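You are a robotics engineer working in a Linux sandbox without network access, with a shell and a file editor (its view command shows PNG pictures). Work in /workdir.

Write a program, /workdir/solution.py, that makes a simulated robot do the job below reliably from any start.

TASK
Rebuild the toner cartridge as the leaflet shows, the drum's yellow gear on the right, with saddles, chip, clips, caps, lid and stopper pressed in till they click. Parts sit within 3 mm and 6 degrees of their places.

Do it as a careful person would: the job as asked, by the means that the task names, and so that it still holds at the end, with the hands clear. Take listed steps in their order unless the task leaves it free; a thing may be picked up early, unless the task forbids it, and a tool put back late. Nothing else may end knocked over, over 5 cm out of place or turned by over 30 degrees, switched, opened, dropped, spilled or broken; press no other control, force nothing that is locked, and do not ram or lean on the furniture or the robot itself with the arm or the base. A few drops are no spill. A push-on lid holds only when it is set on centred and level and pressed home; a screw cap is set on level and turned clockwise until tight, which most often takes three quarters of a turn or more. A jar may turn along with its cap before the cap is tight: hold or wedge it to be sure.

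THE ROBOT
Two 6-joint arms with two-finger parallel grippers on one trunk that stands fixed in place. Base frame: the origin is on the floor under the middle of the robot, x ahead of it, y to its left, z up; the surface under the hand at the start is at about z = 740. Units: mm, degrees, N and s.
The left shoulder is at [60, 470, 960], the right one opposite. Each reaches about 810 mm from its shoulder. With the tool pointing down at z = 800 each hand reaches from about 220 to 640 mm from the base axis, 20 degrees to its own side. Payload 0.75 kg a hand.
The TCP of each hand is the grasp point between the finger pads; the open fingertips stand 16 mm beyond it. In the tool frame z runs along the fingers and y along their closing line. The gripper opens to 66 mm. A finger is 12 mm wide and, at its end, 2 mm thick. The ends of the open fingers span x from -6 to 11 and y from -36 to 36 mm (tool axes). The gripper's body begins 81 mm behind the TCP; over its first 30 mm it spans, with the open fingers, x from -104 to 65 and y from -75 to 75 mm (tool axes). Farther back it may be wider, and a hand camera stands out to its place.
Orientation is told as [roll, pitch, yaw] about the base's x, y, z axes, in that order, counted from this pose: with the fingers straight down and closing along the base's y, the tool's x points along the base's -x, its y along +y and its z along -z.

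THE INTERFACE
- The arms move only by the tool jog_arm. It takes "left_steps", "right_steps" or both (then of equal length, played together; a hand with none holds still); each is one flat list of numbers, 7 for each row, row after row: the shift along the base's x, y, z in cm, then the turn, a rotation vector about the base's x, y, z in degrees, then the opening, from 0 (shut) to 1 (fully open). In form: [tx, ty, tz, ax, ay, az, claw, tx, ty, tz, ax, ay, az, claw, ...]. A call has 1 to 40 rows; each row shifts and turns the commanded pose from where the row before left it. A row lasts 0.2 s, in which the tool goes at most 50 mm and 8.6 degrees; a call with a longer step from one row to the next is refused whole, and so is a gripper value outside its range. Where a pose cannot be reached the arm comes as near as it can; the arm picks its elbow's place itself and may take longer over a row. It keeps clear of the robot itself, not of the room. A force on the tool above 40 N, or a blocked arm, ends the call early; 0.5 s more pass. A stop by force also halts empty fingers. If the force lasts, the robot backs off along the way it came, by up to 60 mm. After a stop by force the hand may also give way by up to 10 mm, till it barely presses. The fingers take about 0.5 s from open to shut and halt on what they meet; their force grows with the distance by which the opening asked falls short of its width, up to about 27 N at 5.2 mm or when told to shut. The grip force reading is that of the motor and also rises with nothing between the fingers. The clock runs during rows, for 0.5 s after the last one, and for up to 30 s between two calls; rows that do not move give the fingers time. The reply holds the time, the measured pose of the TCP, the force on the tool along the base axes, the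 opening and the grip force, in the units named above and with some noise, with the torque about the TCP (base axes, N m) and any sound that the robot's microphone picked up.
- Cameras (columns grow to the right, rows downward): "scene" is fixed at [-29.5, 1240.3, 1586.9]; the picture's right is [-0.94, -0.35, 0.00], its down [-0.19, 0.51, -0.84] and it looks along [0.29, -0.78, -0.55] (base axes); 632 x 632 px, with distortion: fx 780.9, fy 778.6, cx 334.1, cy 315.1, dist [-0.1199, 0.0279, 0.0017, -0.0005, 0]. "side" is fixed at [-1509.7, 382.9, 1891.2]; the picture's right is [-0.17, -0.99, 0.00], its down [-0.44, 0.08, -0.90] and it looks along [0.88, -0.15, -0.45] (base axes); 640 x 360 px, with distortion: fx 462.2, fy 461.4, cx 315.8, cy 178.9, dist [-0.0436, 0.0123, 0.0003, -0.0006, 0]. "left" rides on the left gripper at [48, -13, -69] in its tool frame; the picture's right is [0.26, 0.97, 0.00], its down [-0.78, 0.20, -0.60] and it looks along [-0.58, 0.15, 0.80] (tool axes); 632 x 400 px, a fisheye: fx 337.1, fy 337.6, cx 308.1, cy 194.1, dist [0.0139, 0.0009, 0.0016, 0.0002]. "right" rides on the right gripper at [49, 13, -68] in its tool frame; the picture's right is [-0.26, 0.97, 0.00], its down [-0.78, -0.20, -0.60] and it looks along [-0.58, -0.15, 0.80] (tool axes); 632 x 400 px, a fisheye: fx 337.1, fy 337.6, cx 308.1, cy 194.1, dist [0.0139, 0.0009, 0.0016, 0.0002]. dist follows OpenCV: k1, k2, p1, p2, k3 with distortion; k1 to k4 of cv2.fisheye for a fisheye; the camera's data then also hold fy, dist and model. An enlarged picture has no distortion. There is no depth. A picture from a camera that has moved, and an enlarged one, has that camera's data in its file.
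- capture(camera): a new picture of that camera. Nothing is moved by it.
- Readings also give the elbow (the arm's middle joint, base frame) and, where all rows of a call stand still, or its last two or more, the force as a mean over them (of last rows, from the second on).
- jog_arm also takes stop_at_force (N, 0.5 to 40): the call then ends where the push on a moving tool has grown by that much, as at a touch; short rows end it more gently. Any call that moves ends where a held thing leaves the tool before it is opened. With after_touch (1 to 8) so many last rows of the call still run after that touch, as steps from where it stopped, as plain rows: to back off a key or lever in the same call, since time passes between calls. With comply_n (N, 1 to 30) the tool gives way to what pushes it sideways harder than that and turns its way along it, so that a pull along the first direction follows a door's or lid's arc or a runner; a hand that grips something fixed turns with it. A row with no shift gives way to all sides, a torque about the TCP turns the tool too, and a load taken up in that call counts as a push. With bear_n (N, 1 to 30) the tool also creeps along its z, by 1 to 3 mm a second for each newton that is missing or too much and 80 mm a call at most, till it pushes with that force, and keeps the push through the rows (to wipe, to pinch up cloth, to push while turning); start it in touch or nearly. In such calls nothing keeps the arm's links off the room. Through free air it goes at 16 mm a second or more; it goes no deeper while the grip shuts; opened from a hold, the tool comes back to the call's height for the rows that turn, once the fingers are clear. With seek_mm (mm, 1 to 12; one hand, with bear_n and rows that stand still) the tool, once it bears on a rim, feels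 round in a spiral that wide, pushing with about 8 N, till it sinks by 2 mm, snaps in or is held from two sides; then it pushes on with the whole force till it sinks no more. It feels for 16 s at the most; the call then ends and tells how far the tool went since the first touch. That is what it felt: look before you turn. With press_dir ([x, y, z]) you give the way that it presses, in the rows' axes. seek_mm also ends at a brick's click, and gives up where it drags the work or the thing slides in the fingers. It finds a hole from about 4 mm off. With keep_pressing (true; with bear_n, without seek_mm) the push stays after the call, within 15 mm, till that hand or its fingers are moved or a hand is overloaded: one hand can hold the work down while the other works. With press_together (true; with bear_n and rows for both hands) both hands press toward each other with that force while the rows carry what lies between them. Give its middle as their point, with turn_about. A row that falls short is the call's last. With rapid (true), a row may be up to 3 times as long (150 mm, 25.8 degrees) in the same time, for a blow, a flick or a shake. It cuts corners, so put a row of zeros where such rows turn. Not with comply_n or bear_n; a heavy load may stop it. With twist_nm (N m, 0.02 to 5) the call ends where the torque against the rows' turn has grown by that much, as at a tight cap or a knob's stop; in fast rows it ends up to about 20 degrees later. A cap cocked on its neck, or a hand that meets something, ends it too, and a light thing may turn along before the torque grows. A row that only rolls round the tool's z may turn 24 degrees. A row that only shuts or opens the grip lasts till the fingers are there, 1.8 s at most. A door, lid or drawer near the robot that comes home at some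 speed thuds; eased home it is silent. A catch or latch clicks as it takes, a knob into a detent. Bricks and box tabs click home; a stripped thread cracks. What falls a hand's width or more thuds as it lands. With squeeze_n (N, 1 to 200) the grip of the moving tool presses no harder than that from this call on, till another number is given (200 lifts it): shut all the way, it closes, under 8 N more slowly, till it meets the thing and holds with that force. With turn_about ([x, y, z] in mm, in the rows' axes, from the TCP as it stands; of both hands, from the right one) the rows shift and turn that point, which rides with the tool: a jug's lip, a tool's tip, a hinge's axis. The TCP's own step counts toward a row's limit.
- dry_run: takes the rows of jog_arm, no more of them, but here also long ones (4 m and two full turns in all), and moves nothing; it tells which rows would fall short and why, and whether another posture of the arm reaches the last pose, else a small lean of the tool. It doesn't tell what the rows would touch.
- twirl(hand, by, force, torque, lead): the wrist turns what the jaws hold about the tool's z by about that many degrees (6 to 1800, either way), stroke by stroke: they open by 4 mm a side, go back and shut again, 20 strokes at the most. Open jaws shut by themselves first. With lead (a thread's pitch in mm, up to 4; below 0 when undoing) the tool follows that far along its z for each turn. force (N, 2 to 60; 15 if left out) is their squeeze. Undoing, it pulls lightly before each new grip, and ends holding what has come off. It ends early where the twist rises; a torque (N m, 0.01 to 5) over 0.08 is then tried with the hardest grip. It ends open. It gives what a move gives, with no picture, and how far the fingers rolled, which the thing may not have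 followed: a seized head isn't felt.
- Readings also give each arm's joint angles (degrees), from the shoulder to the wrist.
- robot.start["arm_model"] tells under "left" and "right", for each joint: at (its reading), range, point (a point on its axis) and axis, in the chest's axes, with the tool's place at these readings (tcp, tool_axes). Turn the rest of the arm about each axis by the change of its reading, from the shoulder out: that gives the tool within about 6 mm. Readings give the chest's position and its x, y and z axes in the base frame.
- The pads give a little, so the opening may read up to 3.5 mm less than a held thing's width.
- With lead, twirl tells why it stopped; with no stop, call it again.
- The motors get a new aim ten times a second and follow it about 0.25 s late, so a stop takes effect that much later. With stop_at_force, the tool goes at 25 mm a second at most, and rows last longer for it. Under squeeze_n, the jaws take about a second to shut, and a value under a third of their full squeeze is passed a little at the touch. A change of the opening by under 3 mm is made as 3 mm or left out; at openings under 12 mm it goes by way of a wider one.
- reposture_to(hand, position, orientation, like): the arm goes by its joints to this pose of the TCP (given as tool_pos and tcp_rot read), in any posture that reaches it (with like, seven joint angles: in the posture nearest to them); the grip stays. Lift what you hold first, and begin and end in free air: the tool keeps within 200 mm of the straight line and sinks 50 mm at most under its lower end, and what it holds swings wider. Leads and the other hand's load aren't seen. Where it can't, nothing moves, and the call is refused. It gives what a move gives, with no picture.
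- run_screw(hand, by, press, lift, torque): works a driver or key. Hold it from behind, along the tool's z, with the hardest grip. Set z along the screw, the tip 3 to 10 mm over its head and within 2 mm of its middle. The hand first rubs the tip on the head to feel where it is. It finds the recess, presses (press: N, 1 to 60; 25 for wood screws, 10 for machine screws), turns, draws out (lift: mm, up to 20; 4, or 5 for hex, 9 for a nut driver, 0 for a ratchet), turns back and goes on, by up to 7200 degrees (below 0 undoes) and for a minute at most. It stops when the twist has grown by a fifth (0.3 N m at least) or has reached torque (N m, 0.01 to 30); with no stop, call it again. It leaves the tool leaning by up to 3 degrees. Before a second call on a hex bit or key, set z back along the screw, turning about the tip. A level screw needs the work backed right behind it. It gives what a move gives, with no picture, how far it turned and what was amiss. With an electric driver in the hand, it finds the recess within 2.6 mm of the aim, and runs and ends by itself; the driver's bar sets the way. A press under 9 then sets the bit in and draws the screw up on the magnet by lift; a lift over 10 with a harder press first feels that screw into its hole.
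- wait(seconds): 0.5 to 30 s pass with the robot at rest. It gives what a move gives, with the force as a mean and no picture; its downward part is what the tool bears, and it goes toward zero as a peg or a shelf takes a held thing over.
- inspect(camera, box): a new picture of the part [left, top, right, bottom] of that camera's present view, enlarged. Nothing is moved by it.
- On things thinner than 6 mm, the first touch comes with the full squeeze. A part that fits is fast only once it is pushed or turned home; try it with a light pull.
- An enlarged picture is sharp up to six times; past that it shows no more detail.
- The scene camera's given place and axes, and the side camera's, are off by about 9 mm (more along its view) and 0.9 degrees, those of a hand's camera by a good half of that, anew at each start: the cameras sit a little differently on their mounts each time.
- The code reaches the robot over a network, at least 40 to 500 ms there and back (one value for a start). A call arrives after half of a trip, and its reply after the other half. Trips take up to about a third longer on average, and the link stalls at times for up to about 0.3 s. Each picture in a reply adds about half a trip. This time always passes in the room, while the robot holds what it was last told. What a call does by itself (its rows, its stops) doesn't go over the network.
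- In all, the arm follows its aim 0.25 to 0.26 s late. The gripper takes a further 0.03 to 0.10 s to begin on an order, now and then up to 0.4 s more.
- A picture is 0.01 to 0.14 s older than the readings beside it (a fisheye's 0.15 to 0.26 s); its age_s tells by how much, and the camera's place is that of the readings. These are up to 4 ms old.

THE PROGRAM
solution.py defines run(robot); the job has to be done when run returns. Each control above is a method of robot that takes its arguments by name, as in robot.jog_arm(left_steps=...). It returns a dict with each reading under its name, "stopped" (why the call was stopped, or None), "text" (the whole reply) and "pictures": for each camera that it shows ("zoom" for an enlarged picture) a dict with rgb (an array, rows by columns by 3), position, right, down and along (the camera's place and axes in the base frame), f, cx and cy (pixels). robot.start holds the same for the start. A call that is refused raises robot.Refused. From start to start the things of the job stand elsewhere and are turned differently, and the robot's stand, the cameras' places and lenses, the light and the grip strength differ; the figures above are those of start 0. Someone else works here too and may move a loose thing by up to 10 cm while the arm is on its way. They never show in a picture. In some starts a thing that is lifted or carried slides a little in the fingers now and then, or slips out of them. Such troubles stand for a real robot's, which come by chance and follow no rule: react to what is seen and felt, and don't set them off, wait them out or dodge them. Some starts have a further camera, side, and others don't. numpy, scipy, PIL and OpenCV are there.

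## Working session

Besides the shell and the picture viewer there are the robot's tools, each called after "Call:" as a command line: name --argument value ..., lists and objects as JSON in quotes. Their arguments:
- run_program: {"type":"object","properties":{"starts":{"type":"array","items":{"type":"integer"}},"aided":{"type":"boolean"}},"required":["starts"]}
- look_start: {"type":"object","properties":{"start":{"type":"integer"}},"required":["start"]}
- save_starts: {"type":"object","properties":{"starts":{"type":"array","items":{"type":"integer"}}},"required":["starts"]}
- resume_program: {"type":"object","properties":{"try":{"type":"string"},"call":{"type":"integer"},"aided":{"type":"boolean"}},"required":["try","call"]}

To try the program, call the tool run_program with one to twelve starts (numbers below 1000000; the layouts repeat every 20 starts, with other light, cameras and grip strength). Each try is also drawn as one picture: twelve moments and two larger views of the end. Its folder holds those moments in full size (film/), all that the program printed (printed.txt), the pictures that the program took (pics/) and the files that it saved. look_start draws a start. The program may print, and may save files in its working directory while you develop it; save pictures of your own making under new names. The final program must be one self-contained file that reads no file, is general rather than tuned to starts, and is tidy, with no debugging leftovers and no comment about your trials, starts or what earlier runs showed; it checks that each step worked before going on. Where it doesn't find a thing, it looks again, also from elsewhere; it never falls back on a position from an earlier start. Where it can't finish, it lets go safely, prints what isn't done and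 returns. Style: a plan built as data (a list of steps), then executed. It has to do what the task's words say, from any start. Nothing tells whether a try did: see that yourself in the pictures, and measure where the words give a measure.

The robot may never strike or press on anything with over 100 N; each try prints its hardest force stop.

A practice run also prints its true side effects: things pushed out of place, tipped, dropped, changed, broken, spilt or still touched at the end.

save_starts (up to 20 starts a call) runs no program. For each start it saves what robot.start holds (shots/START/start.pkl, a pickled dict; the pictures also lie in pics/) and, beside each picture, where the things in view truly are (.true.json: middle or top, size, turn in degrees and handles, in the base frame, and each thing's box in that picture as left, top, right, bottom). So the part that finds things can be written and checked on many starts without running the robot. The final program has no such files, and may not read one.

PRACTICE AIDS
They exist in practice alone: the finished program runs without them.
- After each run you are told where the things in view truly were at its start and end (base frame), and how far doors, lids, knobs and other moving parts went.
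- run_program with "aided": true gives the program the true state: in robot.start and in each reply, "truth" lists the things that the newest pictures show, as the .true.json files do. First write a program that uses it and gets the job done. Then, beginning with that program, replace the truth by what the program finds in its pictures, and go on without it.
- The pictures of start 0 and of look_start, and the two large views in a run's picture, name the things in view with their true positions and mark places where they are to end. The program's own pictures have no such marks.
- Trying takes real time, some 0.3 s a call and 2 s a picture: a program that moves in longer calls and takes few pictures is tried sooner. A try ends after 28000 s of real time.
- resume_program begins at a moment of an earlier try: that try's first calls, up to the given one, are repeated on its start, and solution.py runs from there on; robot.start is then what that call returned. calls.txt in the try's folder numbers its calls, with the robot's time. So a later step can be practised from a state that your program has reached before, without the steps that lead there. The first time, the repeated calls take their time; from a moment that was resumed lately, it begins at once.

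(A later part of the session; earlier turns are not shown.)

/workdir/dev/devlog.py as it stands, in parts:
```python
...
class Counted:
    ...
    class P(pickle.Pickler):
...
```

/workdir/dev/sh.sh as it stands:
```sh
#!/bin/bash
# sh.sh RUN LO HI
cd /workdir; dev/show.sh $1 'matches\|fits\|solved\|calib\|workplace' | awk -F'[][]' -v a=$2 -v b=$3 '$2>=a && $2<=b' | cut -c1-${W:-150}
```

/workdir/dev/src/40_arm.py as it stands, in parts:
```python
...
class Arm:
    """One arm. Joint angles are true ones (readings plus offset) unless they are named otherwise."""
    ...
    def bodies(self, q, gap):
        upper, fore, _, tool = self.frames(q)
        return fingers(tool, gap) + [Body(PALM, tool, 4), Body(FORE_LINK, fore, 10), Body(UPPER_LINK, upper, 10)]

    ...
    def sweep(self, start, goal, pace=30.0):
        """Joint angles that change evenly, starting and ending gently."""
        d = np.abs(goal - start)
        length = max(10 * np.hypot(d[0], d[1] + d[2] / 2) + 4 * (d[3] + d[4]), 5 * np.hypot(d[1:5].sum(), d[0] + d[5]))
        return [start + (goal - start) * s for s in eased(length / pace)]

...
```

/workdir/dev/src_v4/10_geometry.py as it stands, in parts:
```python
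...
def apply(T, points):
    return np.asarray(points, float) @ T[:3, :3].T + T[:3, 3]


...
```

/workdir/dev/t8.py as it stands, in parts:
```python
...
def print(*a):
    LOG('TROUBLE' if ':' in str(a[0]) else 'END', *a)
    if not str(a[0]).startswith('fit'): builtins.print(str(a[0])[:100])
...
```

Call:
run_program --starts '[46,47,48,50,52,53,54,55]'

```text
start 46: the program ran to its end; ended at 1165 s after 311 calls; force stops 0; side effects: tc chip is still touched; picture: runs/041_start46/film.png
truly, at the start (base frame, mm): cartridge shell middle [520.0, -105.0, 763.0], turned -86.0 degrees; charge roller middle [358.0, 265.0, 762.0], turned -119.0 degrees; toner auger middle [403.0, 240.0, 763.0], turned -119.0 degrees; developer roller middle [448.0, 214.0, 763.0], turned -119.0 degrees; imaging drum middle [494.0, 189.0, 768.0], turned -119.0 degrees; drum wiper middle [340.0, -514.0, 746.0], turned -58.0 degrees; drum cover middle [589.0, -422.0, 745.0], turned 85.0 degrees; white roller saddle middle [389.0, 16.0, 746.0], turned 137.0 degrees; wiper clip middle [408.0, -189.0, 746.0], turned 62.0 degrees; bearing cap middle [304.0, -5.0, 746.0], turned -75.0 degrees; blue roller saddle middle [405.0, -100.0, 747.0], turned -66.0 degrees; wiper clip middle [391.0, -263.0, 746.0], turned 98.0 degrees; bearing cap middle [328.0, -138.0, 746.0], turned -164.0 degrees; counter chip middle [410.0, -151.0, 751.0], turned -65.0 degrees; hopper lid middle [487.0, -394.0, 750.0], turned -89.0 degrees; hopper stopper middle [274.0, -291.0, 750.0], turned 113.0 degrees
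truly, at the end (base frame, mm): cartridge shell middle [398.0, -76.0, 763.0], turned -91.0 degrees; charge roller middle [354.0, 269.0, 762.0], turned -121.0 degrees; toner auger middle [387.0, 208.0, 764.0], turned -133.0 degrees; developer roller middle [443.0, 216.0, 763.0], turned -121.0 degrees; imaging drum middle [488.0, 189.0, 768.0], turned -121.0 degrees; drum wiper middle [340.0, -514.0, 746.0], turned -58.0 degrees; drum cover middle [589.0, -422.0, 745.0], turned 85.0 degrees; white roller saddle middle [289.0, 44.0, 746.0], turned 134.0 degrees; wiper clip middle [423.0, -332.0, 746.0], turned 27.0 degrees; bearing cap middle [303.0, -198.0, 746.0], turned -23.0 degrees; blue roller saddle middle [333.0, -243.0, 747.0], turned -136.0 degrees; wiper clip middle [391.0, -263.0, 746.0], turned 98.0 degrees; bearing cap middle [288.0, -122.0, 746.0], turned 0.0 degrees; counter chip middle [335.0, -6.0, 803.0], turned 89.0 degrees; hopper lid middle [487.0, -394.0, 750.0], turned -89.0 degrees; hopper stopper middle [274.0, -291.0, 750.0], turned 113.0 degrees
^^^^
  File "solution.py", line 785, in best_fit
    return max(fits, key=lambda result: merit(*result)) if guesses else fits[0]
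                                                           ^^^^^^^
ValueError: The truth value of an array with more than one element is ambiguous. Use a.any() or a.all()

start 47: the program ran to its end; ended at 1149 s after 303 calls; force stops 0; side effects: tc chip is still touched; picture: runs/041_start47/film.png
truly, at the start (base frame, mm): cartridge shell middle [494.0, 40.0, 763.0], turned -90.0 degrees; charge roller middle [378.0, 335.0, 762.0], turned -76.0 degrees; toner auger middle [429.0, 348.0, 763.0], turned -76.0 degrees; developer roller middle [479.0, 360.0, 763.0], turned -76.0 degrees; imaging drum middle [646.0, 413.0, 752.0], turned -76.0 degrees; drum wiper middle [629.0, -275.0, 746.0], turned -101.0 degrees; drum cover middle [513.0, -287.0, 745.0], turned -95.0 degrees; white roller saddle middle [268.0, 106.0, 746.0], turned 26.0 degrees; wiper clip middle [383.0, -22.0, 746.0], turned 160.0 degrees; bearing cap middle [317.0, 53.0, 746.0], turned 54.0 degrees; blue roller saddle middle [338.0, 144.0, 746.0], turned 51.0 degrees; wiper clip middle [329.0, -34.0, 746.0], turned -36.0 degrees; bearing cap middle [382.0, -77.0, 746.0], turned 106.0 degrees; counter chip middle [386.0, 140.0, 744.0], turned 94.0 degrees; hopper lid middle [417.0, -246.0, 750.0], turned 83.0 degrees; hopper stopper middle [331.0, -164.0, 750.0], turned -88.0 degrees
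truly, at the end (base frame, mm): cartridge shell middle [389.0, 36.0, 763.0], turned -89.0 degrees; charge roller middle [378.0, 335.0, 762.0], turned -76.0 degrees; toner auger middle [429.0, 348.0, 763.0], turned -76.0 degrees; developer roller middle [479.0, 360.0, 763.0], turned -76.0 degrees; imaging drum middle [646.0, 413.0, 752.0], turned -76.0 degrees; drum wiper middle [629.0, -275.0, 746.0], turned -101.0 degrees; drum cover middle [513.0, -287.0, 745.0], turned -95.0 degrees; white roller saddle middle [268.0, 106.0, 746.0], turned 26.0 degrees; wiper clip middle [437.0, 202.0, 746.0], turned -14.0 degrees; bearing cap middle [274.0, 18.0, 750.0], turned 23.0 degrees; blue roller saddle middle [346.0, 212.0, 746.0], turned 68.0 degrees; wiper clip middle [352.0, -251.0, 746.0], turned -42.0 degrees; bearing cap middle [277.0, -86.0, 746.0], turned 1.0 degrees; counter chip middle [327.0, 106.0, 803.0], turned 91.0 degrees; hopper lid middle [417.0, -246.0, 750.0], turned 83.0 degrees; hopper stopper middle [331.0, -164.0, 750.0], turned -88.0 degrees
^^^^
  File "solution.py", line 785, in best_fit
    return max(fits, key=lambda result: merit(*result)) if guesses else fits[0]
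                                                           ^^^^^^^
ValueError: The truth value of an array with more than one element is ambiguous. Use a.any() or a.all()

start 48: the program ran to its end; ended at 1653 s after 446 calls; force stops 0; side effects: tc charge is still touched; picture: runs/041_start48/film.png
truly, at the start (base frame, mm): cartridge shell middle [553.0, -36.0, 763.0], turned -101.0 degrees; charge roller middle [444.0, 242.0, 762.0], turned -76.0 degrees; toner auger middle [494.0, 255.0, 763.0], turned -76.0 degrees; developer roller middle [545.0, 268.0, 763.0], turned -76.0 degrees; imaging drum middle [595.0, 281.0, 768.0], turned -76.0 degrees; drum wiper middle [357.0, -391.0, 746.0], turned -116.0 degrees; drum cover middle [650.0, -392.0, 745.0], turned -32.0 degrees; white roller saddle middle [302.0, 160.0, 746.0], turned 89.0 degrees; wiper clip middle [423.0, -83.0, 746.0], turned 166.0 degrees; bearing cap middle [303.0, 10.0, 746.0], turned -44.0 degrees; blue roller saddle middle [401.0, -18.0, 746.0], turned 24.0 degrees; wiper clip middle [337.0, -228.0, 746.0], turned 104.0 degrees; bearing cap middle [299.0, -99.0, 746.0], turned -126.0 degrees; counter chip middle [381.0, -86.0, 744.0], turned 132.0 degrees; hopper lid middle [460.0, -360.0, 750.0], turned -90.0 degrees; hopper stopper middle [320.0, -160.0, 750.0], turned 107.0 degrees
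truly, at the end (base frame, mm): cartridge shell middle [393.0, -1.0, 763.0], turned -90.0 degrees; charge roller middle [374.0, -1.0, 757.0], turned -91.0 degrees; toner auger middle [494.0, 255.0, 763.0], turned -76.0 degrees; developer roller middle [544.0, 268.0, 763.0], turned -76.0 degrees; imaging drum middle [594.0, 281.0, 768.0], turned -76.0 degrees; drum wiper middle [357.0, -391.0, 746.0], turned -116.0 degrees; drum cover middle [650.0, -392.0, 745.0], turned -32.0 degrees; white roller saddle middle [375.0, 107.0, 751.0], turned -90.0 degrees; wiper clip middle [395.0, -182.0, 746.0], turned 120.0 degrees; bearing cap middle [303.0, 10.0, 746.0], turned -44.0 degrees; wiper clip middle [337.0, -228.0, 746.0], turned 104.0 degrees; bearing cap middle [299.0, -99.0, 746.0], turned -126.0 degrees; counter chip middle [334.0, 69.0, 755.0], turned 90.0 degrees; hopper lid middle [460.0, -360.0, 750.0], turned -90.0 degrees; hopper stopper middle [320.0, -160.0, 750.0], turned 107.0 degrees; roller rest middle [520.0, 262.0, 754.0], turned -76.0 degrees
^^^^
  File "solution.py", line 785, in best_fit
    return max(fits, key=lambda result: merit(*result)) if guesses else fits[0]
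                                                           ^^^^^^^
ValueError: The truth value of an array with more than one element is ambiguous. Use a.any() or a.all()

start 50: the program ran to its end; ended at 1150 s after 313 calls; force stops 0; side effects: tc chip is still touched; picture: runs/041_start50/film.png
truly, at the start (base frame, mm): cartridge shell middle [511.0, 46.0, 763.0], turned 73.0 degrees; charge roller middle [441.0, 409.0, 762.0], turned -109.0 degrees; toner auger middle [490.0, 392.0, 763.0], turned -109.0 degrees; developer roller middle [539.0, 375.0, 763.0], turned -109.0 degrees; imaging drum middle [589.0, 359.0, 768.0], turned -109.0 degrees; drum wiper middle [272.0, 136.0, 746.0], turned -88.0 degrees; drum cover middle [663.0, -308.0, 745.0], turned 167.0 degrees; white roller saddle middle [462.0, 222.0, 746.0], turned -90.0 degrees; wiper clip middle [361.0, -17.0, 746.0], turned 92.0 degrees; bearing cap middle [325.0, 97.0, 750.0], turned -3.0 degrees; blue roller saddle middle [497.0, 223.0, 747.0], turned -61.0 degrees; wiper clip middle [299.0, -115.0, 746.0], turned 170.0 degrees; bearing cap middle [335.0, -88.0, 750.0], turned 5.0 degrees; counter chip middle [367.0, 26.0, 744.0], turned -135.0 degrees; hopper lid middle [465.0, -265.0, 750.0], turned -91.0 degrees; hopper stopper middle [389.0, -138.0, 750.0], turned -108.0 degrees
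truly, at the end (base frame, mm): cartridge shell middle [415.0, 10.0, 763.0], turned 90.0 degrees; charge roller middle [441.0, 409.0, 762.0], turned -109.0 degrees; toner auger middle [490.0, 392.0, 763.0], turned -109.0 degrees; developer roller middle [539.0, 375.0, 763.0], turned -109.0 degrees; imaging drum middle [589.0, 359.0, 768.0], turned -109.0 degrees; drum wiper middle [272.0, 136.0, 746.0], turned -88.0 degrees; drum cover middle [663.0, -308.0, 745.0], turned 167.0 degrees; white roller saddle middle [462.0, 222.0, 746.0], turned -90.0 degrees; wiper clip middle [414.0, 222.0, 746.0], turned -29.0 degrees; bearing cap middle [325.0, 97.0, 750.0], turned -3.0 degrees; blue roller saddle middle [497.0, 223.0, 747.0], turned -61.0 degrees; wiper clip middle [299.0, -115.0, 746.0], turned 170.0 degrees; bearing cap middle [353.0, 192.0, 750.0], turned -135.0 degrees; counter chip middle [473.0, -59.0, 802.0], turned -90.0 degrees; hopper lid middle [440.0, -209.0, 750.0], turned -158.0 degrees; hopper stopper middle [381.0, -166.0, 750.0], turned -122.0 degrees
^^^^
  File "solution.py", line 785, in best_fit
    return max(fits, key=lambda result: merit(*result)) if guesses else fits[0]
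                                                           ^^^^^^^
ValueError: The truth value of an array with more than one element is ambiguous. Use a.any() or a.all()

start 52: the program ran to its end; ended at 1239 s after 342 calls; force stops 0; side effects: tc chip is still touched; picture: runs/041_start52/film.png
truly, at the start (base frame, mm): cartridge shell middle [520.0, -69.0, 763.0], turned -80.0 degrees; charge roller middle [329.0, 313.0, 762.0], turned -109.0 degrees; toner auger middle [378.0, 296.0, 763.0], turned -109.0 degrees; developer roller middle [427.0, 279.0, 763.0], turned -109.0 degrees; imaging drum middle [547.0, 282.0, 752.0], turned -99.0 degrees; drum wiper middle [380.0, -414.0, 746.0], turned -79.0 degrees; drum cover middle [581.0, -451.0, 745.0], turned -116.0 degrees; white roller saddle middle [390.0, 126.0, 746.0], turned 118.0 degrees; wiper clip middle [343.0, -17.0, 746.0], turned -164.0 degrees; bearing cap middle [330.0, 36.0, 746.0], turned -71.0 degrees; blue roller saddle middle [431.0, 97.0, 746.0], turned -98.0 degrees; wiper clip middle [391.0, -169.0, 746.0], turned -92.0 degrees; bearing cap middle [403.0, -54.0, 746.0], turned -175.0 degrees; counter chip middle [313.0, -93.0, 744.0], turned 137.0 degrees; hopper lid middle [458.0, -372.0, 750.0], turned -90.0 degrees; hopper stopper middle [310.0, -223.0, 750.0], turned -88.0 degrees
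truly, at the end (base frame, mm): cartridge shell middle [399.0, -3.0, 763.0], turned -90.0 degrees; charge roller middle [329.0, 313.0, 762.0], turned -109.0 degrees; toner auger middle [378.0, 296.0, 763.0], turned -109.0 degrees; developer roller middle [427.0, 279.0, 763.0], turned -109.0 degrees; imaging drum middle [547.0, 282.0, 752.0], turned -99.0 degrees; drum wiper middle [380.0, -414.0, 746.0], turned -79.0 degrees; drum cover middle [581.0, -451.0, 745.0], turned -116.0 degrees; white roller saddle middle [275.0, 73.0, 746.0], turned 135.0 degrees; wiper clip middle [351.0, -167.0, 746.0], turned 139.0 degrees; bearing cap middle [277.0, -49.0, 746.0], turned 0.0 degrees; blue roller saddle middle [277.0, 13.0, 746.0], turned -158.0 degrees; wiper clip middle [292.0, 136.0, 746.0], turned 92.0 degrees; bearing cap middle [266.0, -136.0, 750.0], turned -6.0 degrees; counter chip middle [339.0, 67.0, 770.0], turned 89.0 degrees; hopper lid middle [458.0, -372.0, 750.0], turned -90.0 degrees; hopper stopper middle [310.0, -223.0, 750.0], turned -88.0 degrees
^^^^
  File "solution.py", line 785, in best_fit
    return max(fits, key=lambda result: merit(*result)) if guesses else fits[0]
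                                                           ^^^^^^^
ValueError: The truth value of an array with more than one element is ambiguous. Use a.any() or a.all()

start 53: the program ran to its end; ended at 1141 s after 274 calls; force stops 0; side effects: tc chip is still touched; picture: runs/041_start53/film.png
truly, at the start (base frame, mm): cartridge shell middle [501.0, -24.0, 763.0], turned -91.0 degrees; charge roller middle [453.0, 276.0, 762.0], turned -85.0 degrees; toner auger middle [505.0, 281.0, 763.0], turned -85.0 degrees; developer roller middle [557.0, 285.0, 763.0], turned -85.0 degrees; imaging drum middle [609.0, 290.0, 768.0], turned -85.0 degrees; drum wiper middle [380.0, -372.0, 746.0], turned 78.0 degrees; drum cover middle [618.0, -240.0, 745.0], turned -88.0 degrees; white roller saddle middle [283.0, 87.0, 746.0], turned 4.0 degrees; wiper clip middle [382.0, -100.0, 746.0], turned -101.0 degrees; bearing cap middle [323.0, 128.0, 746.0], turned 93.0 degrees; blue roller saddle middle [427.0, 135.0, 746.0], turned -101.0 degrees; wiper clip middle [390.0, -196.0, 746.0], turned -16.0 degrees; bearing cap middle [306.0, -41.0, 746.0], turned -128.0 degrees; counter chip middle [393.0, 33.0, 744.0], turned 166.0 degrees; hopper lid middle [463.0, -343.0, 750.0], turned -90.0 degrees; hopper stopper middle [353.0, -195.0, 750.0], turned 95.0 degrees
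truly, at the end (base frame, mm): cartridge shell middle [396.0, -2.0, 763.0], turned -91.0 degrees; charge roller middle [453.0, 276.0, 762.0], turned -85.0 degrees; toner auger middle [505.0, 281.0, 763.0], turned -85.0 degrees; developer roller middle [557.0, 285.0, 763.0], turned -85.0 degrees; imaging drum middle [609.0, 290.0, 768.0], turned -85.0 degrees; drum wiper middle [380.0, -372.0, 746.0], turned 78.0 degrees; drum cover middle [618.0, -240.0, 745.0], turned -88.0 degrees; white roller saddle middle [283.0, 87.0, 746.0], turned 4.0 degrees; wiper clip middle [274.0, 16.0, 746.0], turned -104.0 degrees; bearing cap middle [382.0, 241.0, 746.0], turned 22.0 degrees; blue roller saddle middle [365.0, 179.0, 746.0], turned 67.0 degrees; wiper clip middle [390.0, -196.0, 746.0], turned -16.0 degrees; bearing cap middle [290.0, -62.0, 746.0], turned 0.0 degrees; counter chip middle [336.0, 70.0, 800.0], turned 89.0 degrees; hopper lid middle [463.0, -343.0, 750.0], turned -90.0 degrees; hopper stopper middle [353.0, -195.0, 750.0], turned 95.0 degrees
^^^^
  File "solution.py", line 785, in best_fit
    return max(fits, key=lambda result: merit(*result)) if guesses else fits[0]
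                                                           ^^^^^^^
ValueError: The truth value of an array with more than one element is ambiguous. Use a.any() or a.all()

start 54: the program ran to its end; ended at 1071 s after 271 calls; force stops 0; side effects: tc chip is still touched; picture: runs/041_start54/film.png
truly, at the start (base frame, mm): cartridge shell middle [559.0, 19.0, 763.0], turned -70.0 degrees; charge roller middle [493.0, 311.0, 762.0], turned -74.0 degrees; toner auger middle [543.0, 325.0, 763.0], turned -74.0 degrees; developer roller middle [593.0, 339.0, 763.0], turned -74.0 degrees; imaging drum middle [643.0, 353.0, 768.0], turned -74.0 degrees; drum wiper middle [425.0, -326.0, 746.0], turned -88.0 degrees; drum cover middle [629.0, -349.0, 745.0], turned -97.0 degrees; white roller saddle middle [421.0, 148.0, 747.0], turned -99.0 degrees; wiper clip middle [409.0, 19.0, 746.0], turned -57.0 degrees; bearing cap middle [345.0, 23.0, 746.0], turned 125.0 degrees; blue roller saddle middle [390.0, 105.0, 746.0], turned -43.0 degrees; wiper clip middle [400.0, -145.0, 746.0], turned 7.0 degrees; bearing cap middle [333.0, -159.0, 746.0], turned 111.0 degrees; counter chip middle [402.0, -25.0, 751.0], turned -77.0 degrees; hopper lid middle [508.0, -358.0, 750.0], turned 76.0 degrees; hopper stopper middle [357.0, -290.0, 750.0], turned 24.0 degrees
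truly, at the end (base frame, mm): cartridge shell middle [412.0, 6.0, 763.0], turned -89.0 degrees; charge roller middle [493.0, 311.0, 762.0], turned -74.0 degrees; toner auger middle [543.0, 325.0, 763.0], turned -74.0 degrees; developer roller middle [593.0, 339.0, 763.0], turned -74.0 degrees; imaging drum middle [643.0, 353.0, 768.0], turned -74.0 degrees; drum wiper middle [425.0, -326.0, 746.0], turned -88.0 degrees; drum cover middle [629.0, -349.0, 745.0], turned -97.0 degrees; white roller saddle middle [323.0, 125.0, 747.0], turned 91.0 degrees; wiper clip middle [411.0, 188.0, 746.0], turned -58.0 degrees; bearing cap middle [324.0, 3.0, 746.0], turned -180.0 degrees; blue roller saddle middle [338.0, 181.0, 746.0], turned -157.0 degrees; wiper clip middle [400.0, -145.0, 746.0], turned 7.0 degrees; bearing cap middle [333.0, -159.0, 746.0], turned 111.0 degrees; counter chip middle [351.0, 73.0, 809.0], turned 90.0 degrees; hopper lid middle [508.0, -358.0, 750.0], turned 76.0 degrees; hopper stopper middle [357.0, -290.0, 750.0], turned 24.0 degrees
^^^^
  File "solution.py", line 785, in best_fit
    return max(fits, key=lambda result: merit(*result)) if guesses else fits[0]
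                                                           ^^^^^^^
ValueError: The truth value of an array with more than one element is ambiguous. Use a.any() or a.all()

start 55: the program ran to its end; ended at 1108 s after 294 calls; force stops 0; side effects: tc chip is still touched; picture: runs/041_start55/film.png
truly, at the start (base frame, mm): cartridge shell middle [532.0, 31.0, 763.0], turned -78.0 degrees; charge roller middle [398.0, 347.0, 762.0], turned -88.0 degrees; toner auger middle [450.0, 348.0, 763.0], turned -88.0 degrees; developer roller middle [502.0, 350.0, 763.0], turned -88.0 degrees; imaging drum middle [554.0, 351.0, 768.0], turned -88.0 degrees; drum wiper middle [401.0, -198.0, 746.0], turned 88.0 degrees; drum cover middle [614.0, -370.0, 745.0], turned 91.0 degrees; white roller saddle middle [382.0, 150.0, 746.0], turned -145.0 degrees; wiper clip middle [312.0, -38.0, 746.0], turned -30.0 degrees; bearing cap middle [329.0, 123.0, 746.0], turned 24.0 degrees; blue roller saddle middle [395.0, 102.0, 747.0], turned -71.0 degrees; wiper clip middle [358.0, -211.0, 746.0], turned -165.0 degrees; bearing cap middle [321.0, 40.0, 746.0], turned -20.0 degrees; counter chip middle [393.0, 34.0, 744.0], turned -5.0 degrees; hopper lid middle [460.0, -260.0, 750.0], turned -90.0 degrees; hopper stopper middle [289.0, -103.0, 750.0], turned -9.0 degrees
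truly, at the end (base frame, mm): cartridge shell middle [397.0, 20.0, 763.0], turned -89.0 degrees; charge roller middle [398.0, 347.0, 762.0], turned -88.0 degrees; toner auger middle [450.0, 348.0, 763.0], turned -88.0 degrees; developer roller middle [502.0, 350.0, 763.0], turned -88.0 degrees; imaging drum middle [554.0, 351.0, 768.0], turned -88.0 degrees; drum wiper middle [289.0, -257.0, 746.0], turned 90.0 degrees; drum cover middle [614.0, -370.0, 745.0], turned 91.0 degrees; white roller saddle middle [277.0, 181.0, 746.0], turned 90.0 degrees; wiper clip middle [312.0, -38.0, 746.0], turned -30.0 degrees; bearing cap middle [352.0, 196.0, 750.0], turned -90.0 degrees; blue roller saddle middle [277.0, 134.0, 747.0], turned -45.0 degrees; wiper clip middle [358.0, -211.0, 746.0], turned -165.0 degrees; bearing cap middle [290.0, 30.0, 746.0], turned -45.0 degrees; counter chip middle [336.0, 87.0, 807.0], turned 91.0 degrees; hopper lid middle [460.0, -260.0, 750.0], turned -90.0 degrees; hopper stopper middle [289.0, -103.0, 750.0], turned -9.0 degrees
^^^^
  File "solution.py", line 785, in best_fit
    return max(fits, key=lambda result: merit(*result)) if guesses else fits[0]
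                                                           ^^^^^^^
ValueError: The truth value of an array with more than one element is ambiguous. Use a.any() or a.all()
```

```bash
cd /workdir; sed -i 's/merit(\*result)) if guesses else fits\[0\]/merit(*result)) if len(fits) > 1 else fits[0]/' dev/src/50_vision.py; W=140 dev/sh.sh 041_start46 120 312 | grep -a "plan\|take\|TROUBLE\|find shell\|close in\|SAID\|gripped"
```

```text
[146] find shell 0.7 [-0.3 -0.69 -0.25 0.06 0.31 0.07]
[146] plan chip 2.15 R(405,-149,up2)0°w20=0.0 R(268,-60,up2)0°w20=0.1 R(268,-60,up2)0°w20=0.2 R(330,0,up2)0°w20=0.4
[149] take chip right 32 [-0.42 -0.21 -0.99 -0.06 0.16 1.02]
[151] close in -0.47 [-0.31 0.53 -0.47]
[152] gripped 18.6 20 [-1.18 0.15 -0.73 -0.04 0.06 0.07]
[160] close in 0.96 [1.63 1.21 0.96]
[163] plan white saddle 6.43 L(378,23,up0)0°w14=0.1 L(277,50,up0)0°w14=0.1 R(277,50,up0)45°w14=1.9 R(372,38,up2)45°w14=2.8
[168] take white saddle left 26 [-1.92 -2.2 0.56 -0.08 -0. -0.05]
[172] close in 0.95 [-0.32 -0.32 0.95]
[173] gripped 12.9 14 [-0.23 -0.34 0.75 -0.32 -0.21 -0.05]
[181] close in 1.29 [-0.18 -1.88 1.29]
[184] plan blue saddle 4.79 R(400,-98,up2)0°w14=0.0 R(328,-240,up2)0°w14=0.1 R(328,-240,up2)38°w14=0.8 R(372,-178,up2)38°w14=2.4
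[189] take blue saddle right 26 [-0.72 0.16 0.56 0.06 -0.02 0.04]
[192] close in -0.16 [0.22 0.2 -0.16]
[193] gripped 12.9 14 [-0.19 -0.41 -0.42 0.34 0.08 -0.32]
[202] close in 0.92 [-0.37 -0.71 0.92]
[205] plan cap 5.16 R(332,-133,up0)0°w52=0.1 R(273,-120,up0)0°w52=0.2 R(273,-120,up0)38°w52=1.2 R(391,57,up2)52°w52=2.3
[207] TROUBLE fit the chip: the cap is not where it was
[212] find shell 0.68 [0.59 0.22 0.11 0.09 0.22 0.05]
[228] plan cap 5.51 R(385,-188,up0)0°w52=0.3 R(273,-120,up0)0°w52=0.2 R(273,-120,up0)38°w52=1.2 R(391,57,up2)52°w52=2.4
[231] take cap right 64 [0.4 0.7 -0.11 0.01 0.02 0.09]
[236] close in -0.66 [-0.35 -0.21 -0.66]
[237] gripped 51.3 52 [-0.57 -0.71 -0.86 -0.3 0.02 0.11]
[245] close in 0.73 [-0.37 -0.2 0.73]
[248] plan cap 5.23 R(296,6,up0)0°w52=0.1 R(288,-191,up0)0°w52=0.2 R(288,-191,up0)38°w52=1.2 R(391,-197,up2)52°w52=2.3
[250] take cap right 64 [-0.58 -0.09 0.62 0.02 0.03 0.01]
[254] close in 0.16 [-0.66 -0.5 0.16]
[255] gripped 51.3 52 [-0.24 -0.08 -0.16 -0.01 -0.01 0.14]
[262] close in 0.04 [-0.28 -1.55 0.04]
[265] plan clip 2.01 R(402,-187,up2)0°w13=0.1 R(418,-330,up2)0°w13=0.2 R(418,-330,up2)0°w13=0.2 R(351,-182,up2)0°w13=0.1
[267] take clip right 25 [-0.03 0.24 1.04 0.02 -0.04 4.32]
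[271] close in -0.54 [0.24 0.31 -0.54]
[272] gripped 11.8 13 [0. 0.16 -0.62 0.21 -0.05 0.19]
[280] close in 1.5 [0.24 -0.27 1.5 ]
[285] take shell right 14.7 [0.9 2.04 1.32 -0.01 -0.1 -0.18]
[293] close in -3.19 [-0.21 0.14 -3.19]
[294] gripped 2.7 2.7 [-0.1 0.19 -3.38 0.29 0. -0.08]
[300] find shell 0.64 [-0.5 -2.28 1. -0.32 0.31 -0.34]
[300] plan chip 0.4 R(269,-58,up2)0°w20=0.1 R(333,-5,up2)0°w20=0.4
[303] take chip right 32 [2.43 1.37 0.28 -0.01 -0.12 3.27]
[305] close in 0.65 [0.26 1.24 0.65]
[306] gripped 18.6 20 [-0.09 1.44 0.23 0.08 0.04 0.2 ]
```

View /workdir/runs/041_start46/film.png

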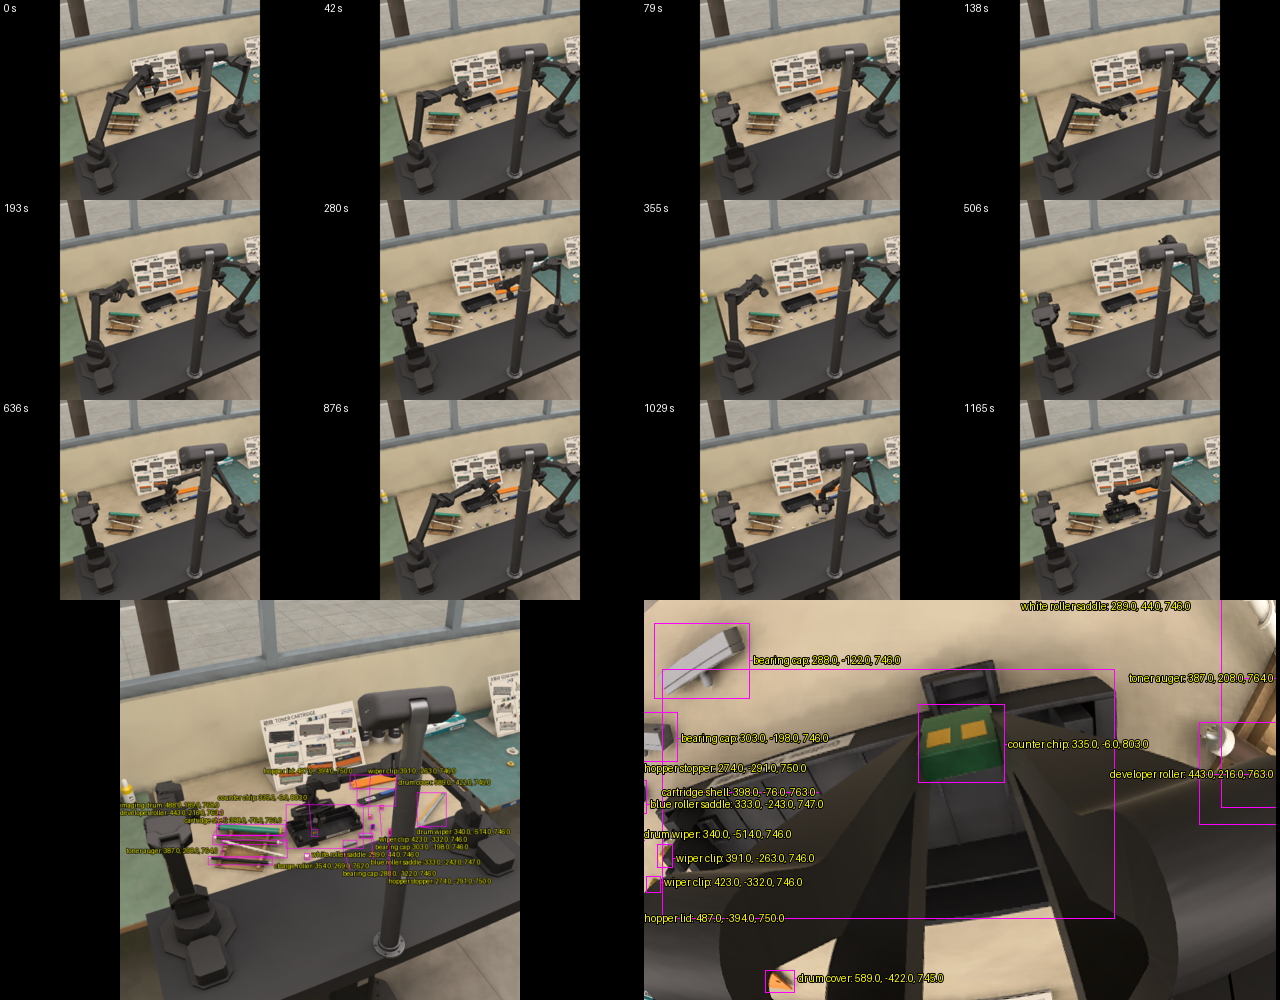

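```bash
cd /workdir; ls runs/041_start46/film | head -20; python3 - <<'EOF'
from PIL import Image
import glob,numpy as np
fs=sorted(glob.glob('/workdir/runs/041_start46/film/*.png'))[:12]
ims=[Image.open(f).convert('RGB') for f in fs]; print(ims[0].size)
w=ims[0].size[0]/632
c=[np.array(i.crop((int(120*w),int(290*w),int(330*w),int(430*w))).resize((420,280),Image.LANCZOS)) for i in ims]
Image.fromarray(np.concatenate([np.concatenate(c[k:k+4],1) for k in (0,4,8)])).save('/workdir/dev/m.png')
EOF
```

```text
00_0s.png
01_42s.png
02_79s.png
03_138s.png
04_193s.png
05_280s.png
06_355s.png
07_506s.png
08_636s.png
09_876s.png
10_1029s.png
11_1165s.png
(640, 400)
```

View /workdir/dev/m.png

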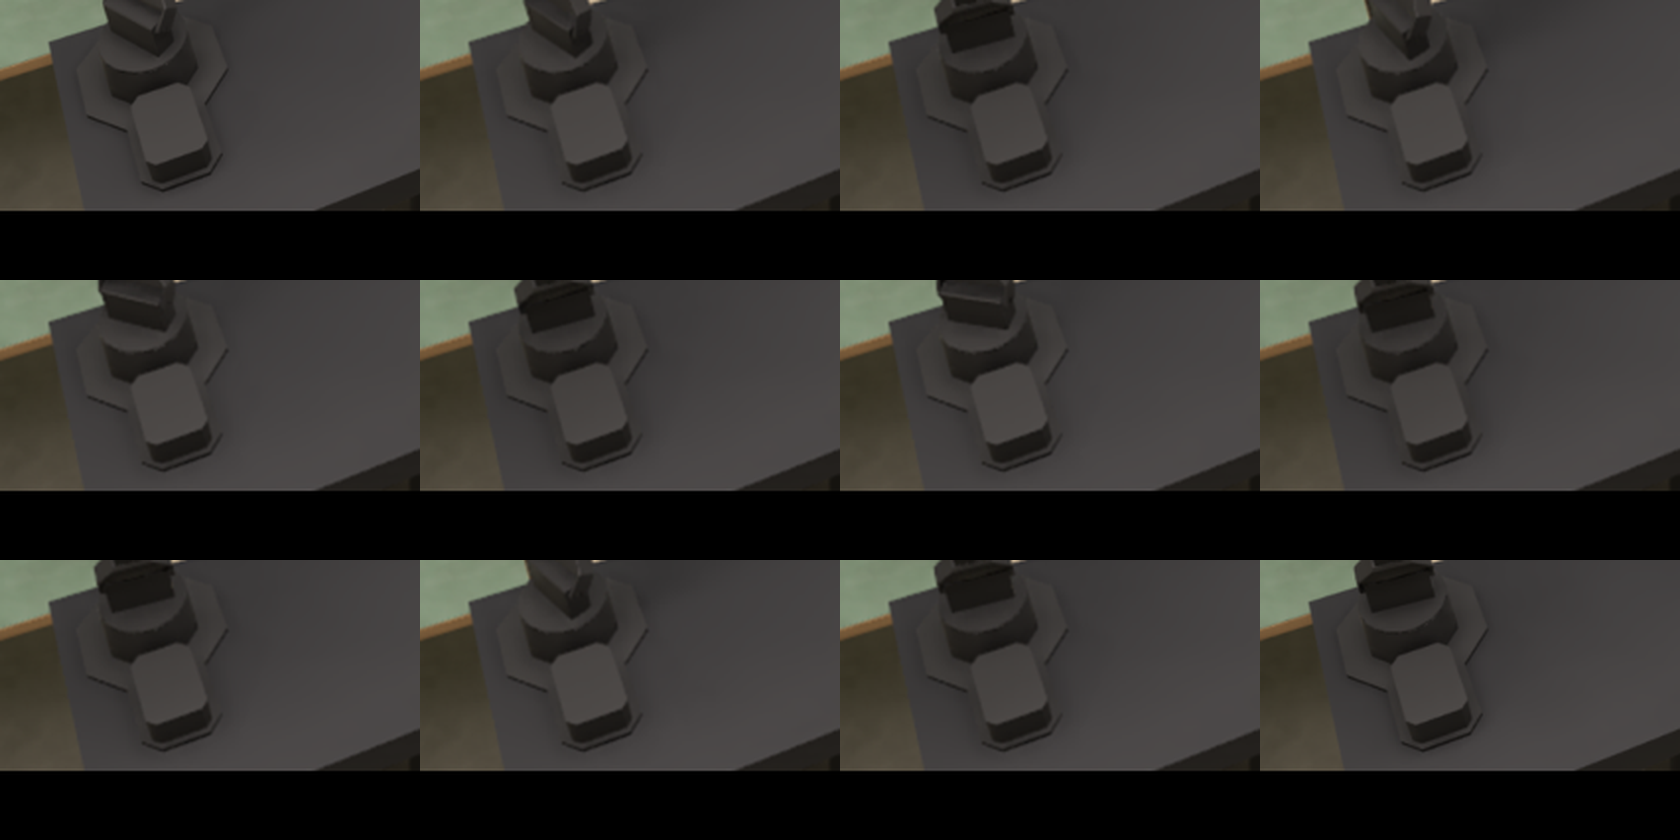

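```bash
cd /workdir; python3 - <<'EOF'
from PIL import Image
import glob,numpy as np
fs=sorted(glob.glob('/workdir/runs/041_start46/film/*.png'))[:12]
c=[np.array(Image.open(f).convert('RGB').crop((200,205,300,280)).resize((300,225),Image.LANCZOS)) for f in fs]
Image.fromarray(np.concatenate([np.concatenate(c[k:k+4],1) for k in (0,4,8)])).save('/workdir/dev/m.png')
EOF
grep -a "auger\|rack" runs/041_start46/log.txt | head -5; awk 'NR==1||/^ *(4[05]|5[05]|6[05]|7[05]|8[05]|9[05]|100|110|120|130|140|150|160|170|180)[ .:]/' runs/041_start46/calls.txt | cut -c1-60
```

```text
[112] edge 240.0 rack [414.48 230.43 750.05] 0.39
[118] candidate auger 0.71 [379.35 209.75 762.56]
[120]   recognise auger 0.65 0.65 [388.04 217.25 762.56] [ 0. -0.  1.] 47
1 8.7 s jog_arm
40 183.5 s jog_arm
45 212.2 s jog_arm
50 233.4 s jog_arm
55 254.1 s inspect
60 285.8 s jog_arm
65 311.3 s jog_arm
70 339.7 s jog_arm
75 365.2 s jog_arm
80 385.5 s jog_arm
85 400.4 s capture
90 421.0 s capture
95 442.6 s jog_arm
100 475.9 s jog_arm
110 509.3 s capture
120 547.0 s inspect
130 576.9 s inspect
140 601.3 s inspect
150 639.9 s jog_arm
160 672.0 s jog_arm
170 714.4 s jog_arm
180 741.0 s jog_arm
```

View /workdir/dev/m.png

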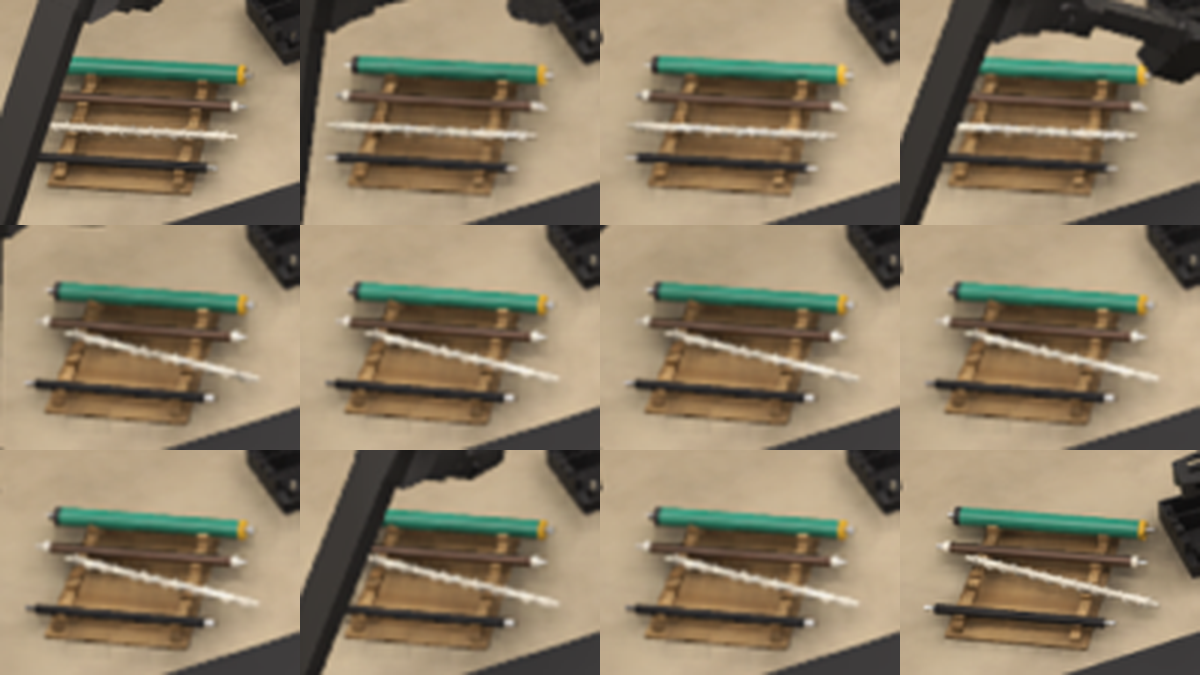

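```bash
cd /workdir; cat > /tmp/c.py <<'EOF'
exec(open('/workdir/dev/lib.py').read())
import types
class R: start=dict(pictures=dict(left=None,right=None),**{h+k:v for h in('left','right') for k,v in(('_tcp_rot',[0,0,0]),('_tool_pos',[300,0,900]),('_finger_gap',66))})
for d in sorted(glob.glob('/workdir/runs/041*')):
    prev={}; out=[]
    for l in open(d+'/log.txt',errors='ignore'):
        m=re.match(r'\[(\d+)\] calib (\w+) [\d.]+ \[(.*?)\]',l)
        if m:
            arm=Arm(R,m[2],[]); q=np.array(m[3].split(),float)
            if m[2] in prev:
                low=min((apply(b.pose,b.solid.corners) for x in arm.sweep(prev[m[2]],q,10) for b in arm.bodies(x,66)),key=lambda P:P[:,2].min()); p=low[low[:,2].argmin()]
                if p[2]<830: out.append((m[1],m[2][0],p.round()))
            prev={m[2]:q}
    print(d[-7:],*out)
EOF
python3 /tmp/c.py; sed -n 28,43p runs/041_start46/calls.txt | tr '\n' ';'
```

```text
start46 ('35', 'l', array([292., 145., 750.])) ('41', 'l', array([236., -41., 801.])) ('64', 'r', array([ 270., -268.,  806.]))
start47 ('44', 'l', array([313., 259., 774.])) ('58', 'r', array([342., -51., 826.])) ('64', 'r', array([ 402., -185.,  800.])) ('67', 'r', array([227., -88., 818.]))
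start48 ('31', 'l', array([366.,  83., 806.])) ('34', 'l', array([351., 167., 758.])) ('58', 'r', array([ 344., -228.,  773.]))
start50 ('59', 'r', array([210., -67., 828.])) ('62', 'r', array([ 293., -205.,  748.]))
start52 ('46', 'l', array([334., 158., 756.])) ('75', 'r', array([ 408., -262.,  830.])) ('78', 'r', array([ 247., -230.,  787.]))
start53 ('40', 'l', array([399., 188., 813.])) ('66', 'r', array([ 317., -252.,  773.]))
start54 ('37', 'l', array([351., 212., 779.])) ('59', 'r', array([ 361., -112.,  803.])) ('62', 'r', array([ 344., -217.,  753.]))
start55 ('44', 'l', array([341., 240., 770.])) ('64', 'r', array([ 441., -159.,  816.]))
28 128.9 s jog_arm;29 129.0 s inspect;30 138.2 s jog_arm;31 143.0 s jog_arm;32 143.1 s inspect;33 152.3 s jog_arm;34 158.2 s jog_arm;35 158.3 s inspect;36 167.8 s jog_arm;37 171.9 s jog_arm;38 172.0 s inspect;39 181.4 s jog_arm;40 183.5 s jog_arm;41 183.6 s inspect;42 192.9 s jog_arm;43 201.5 s jog_arm;
```

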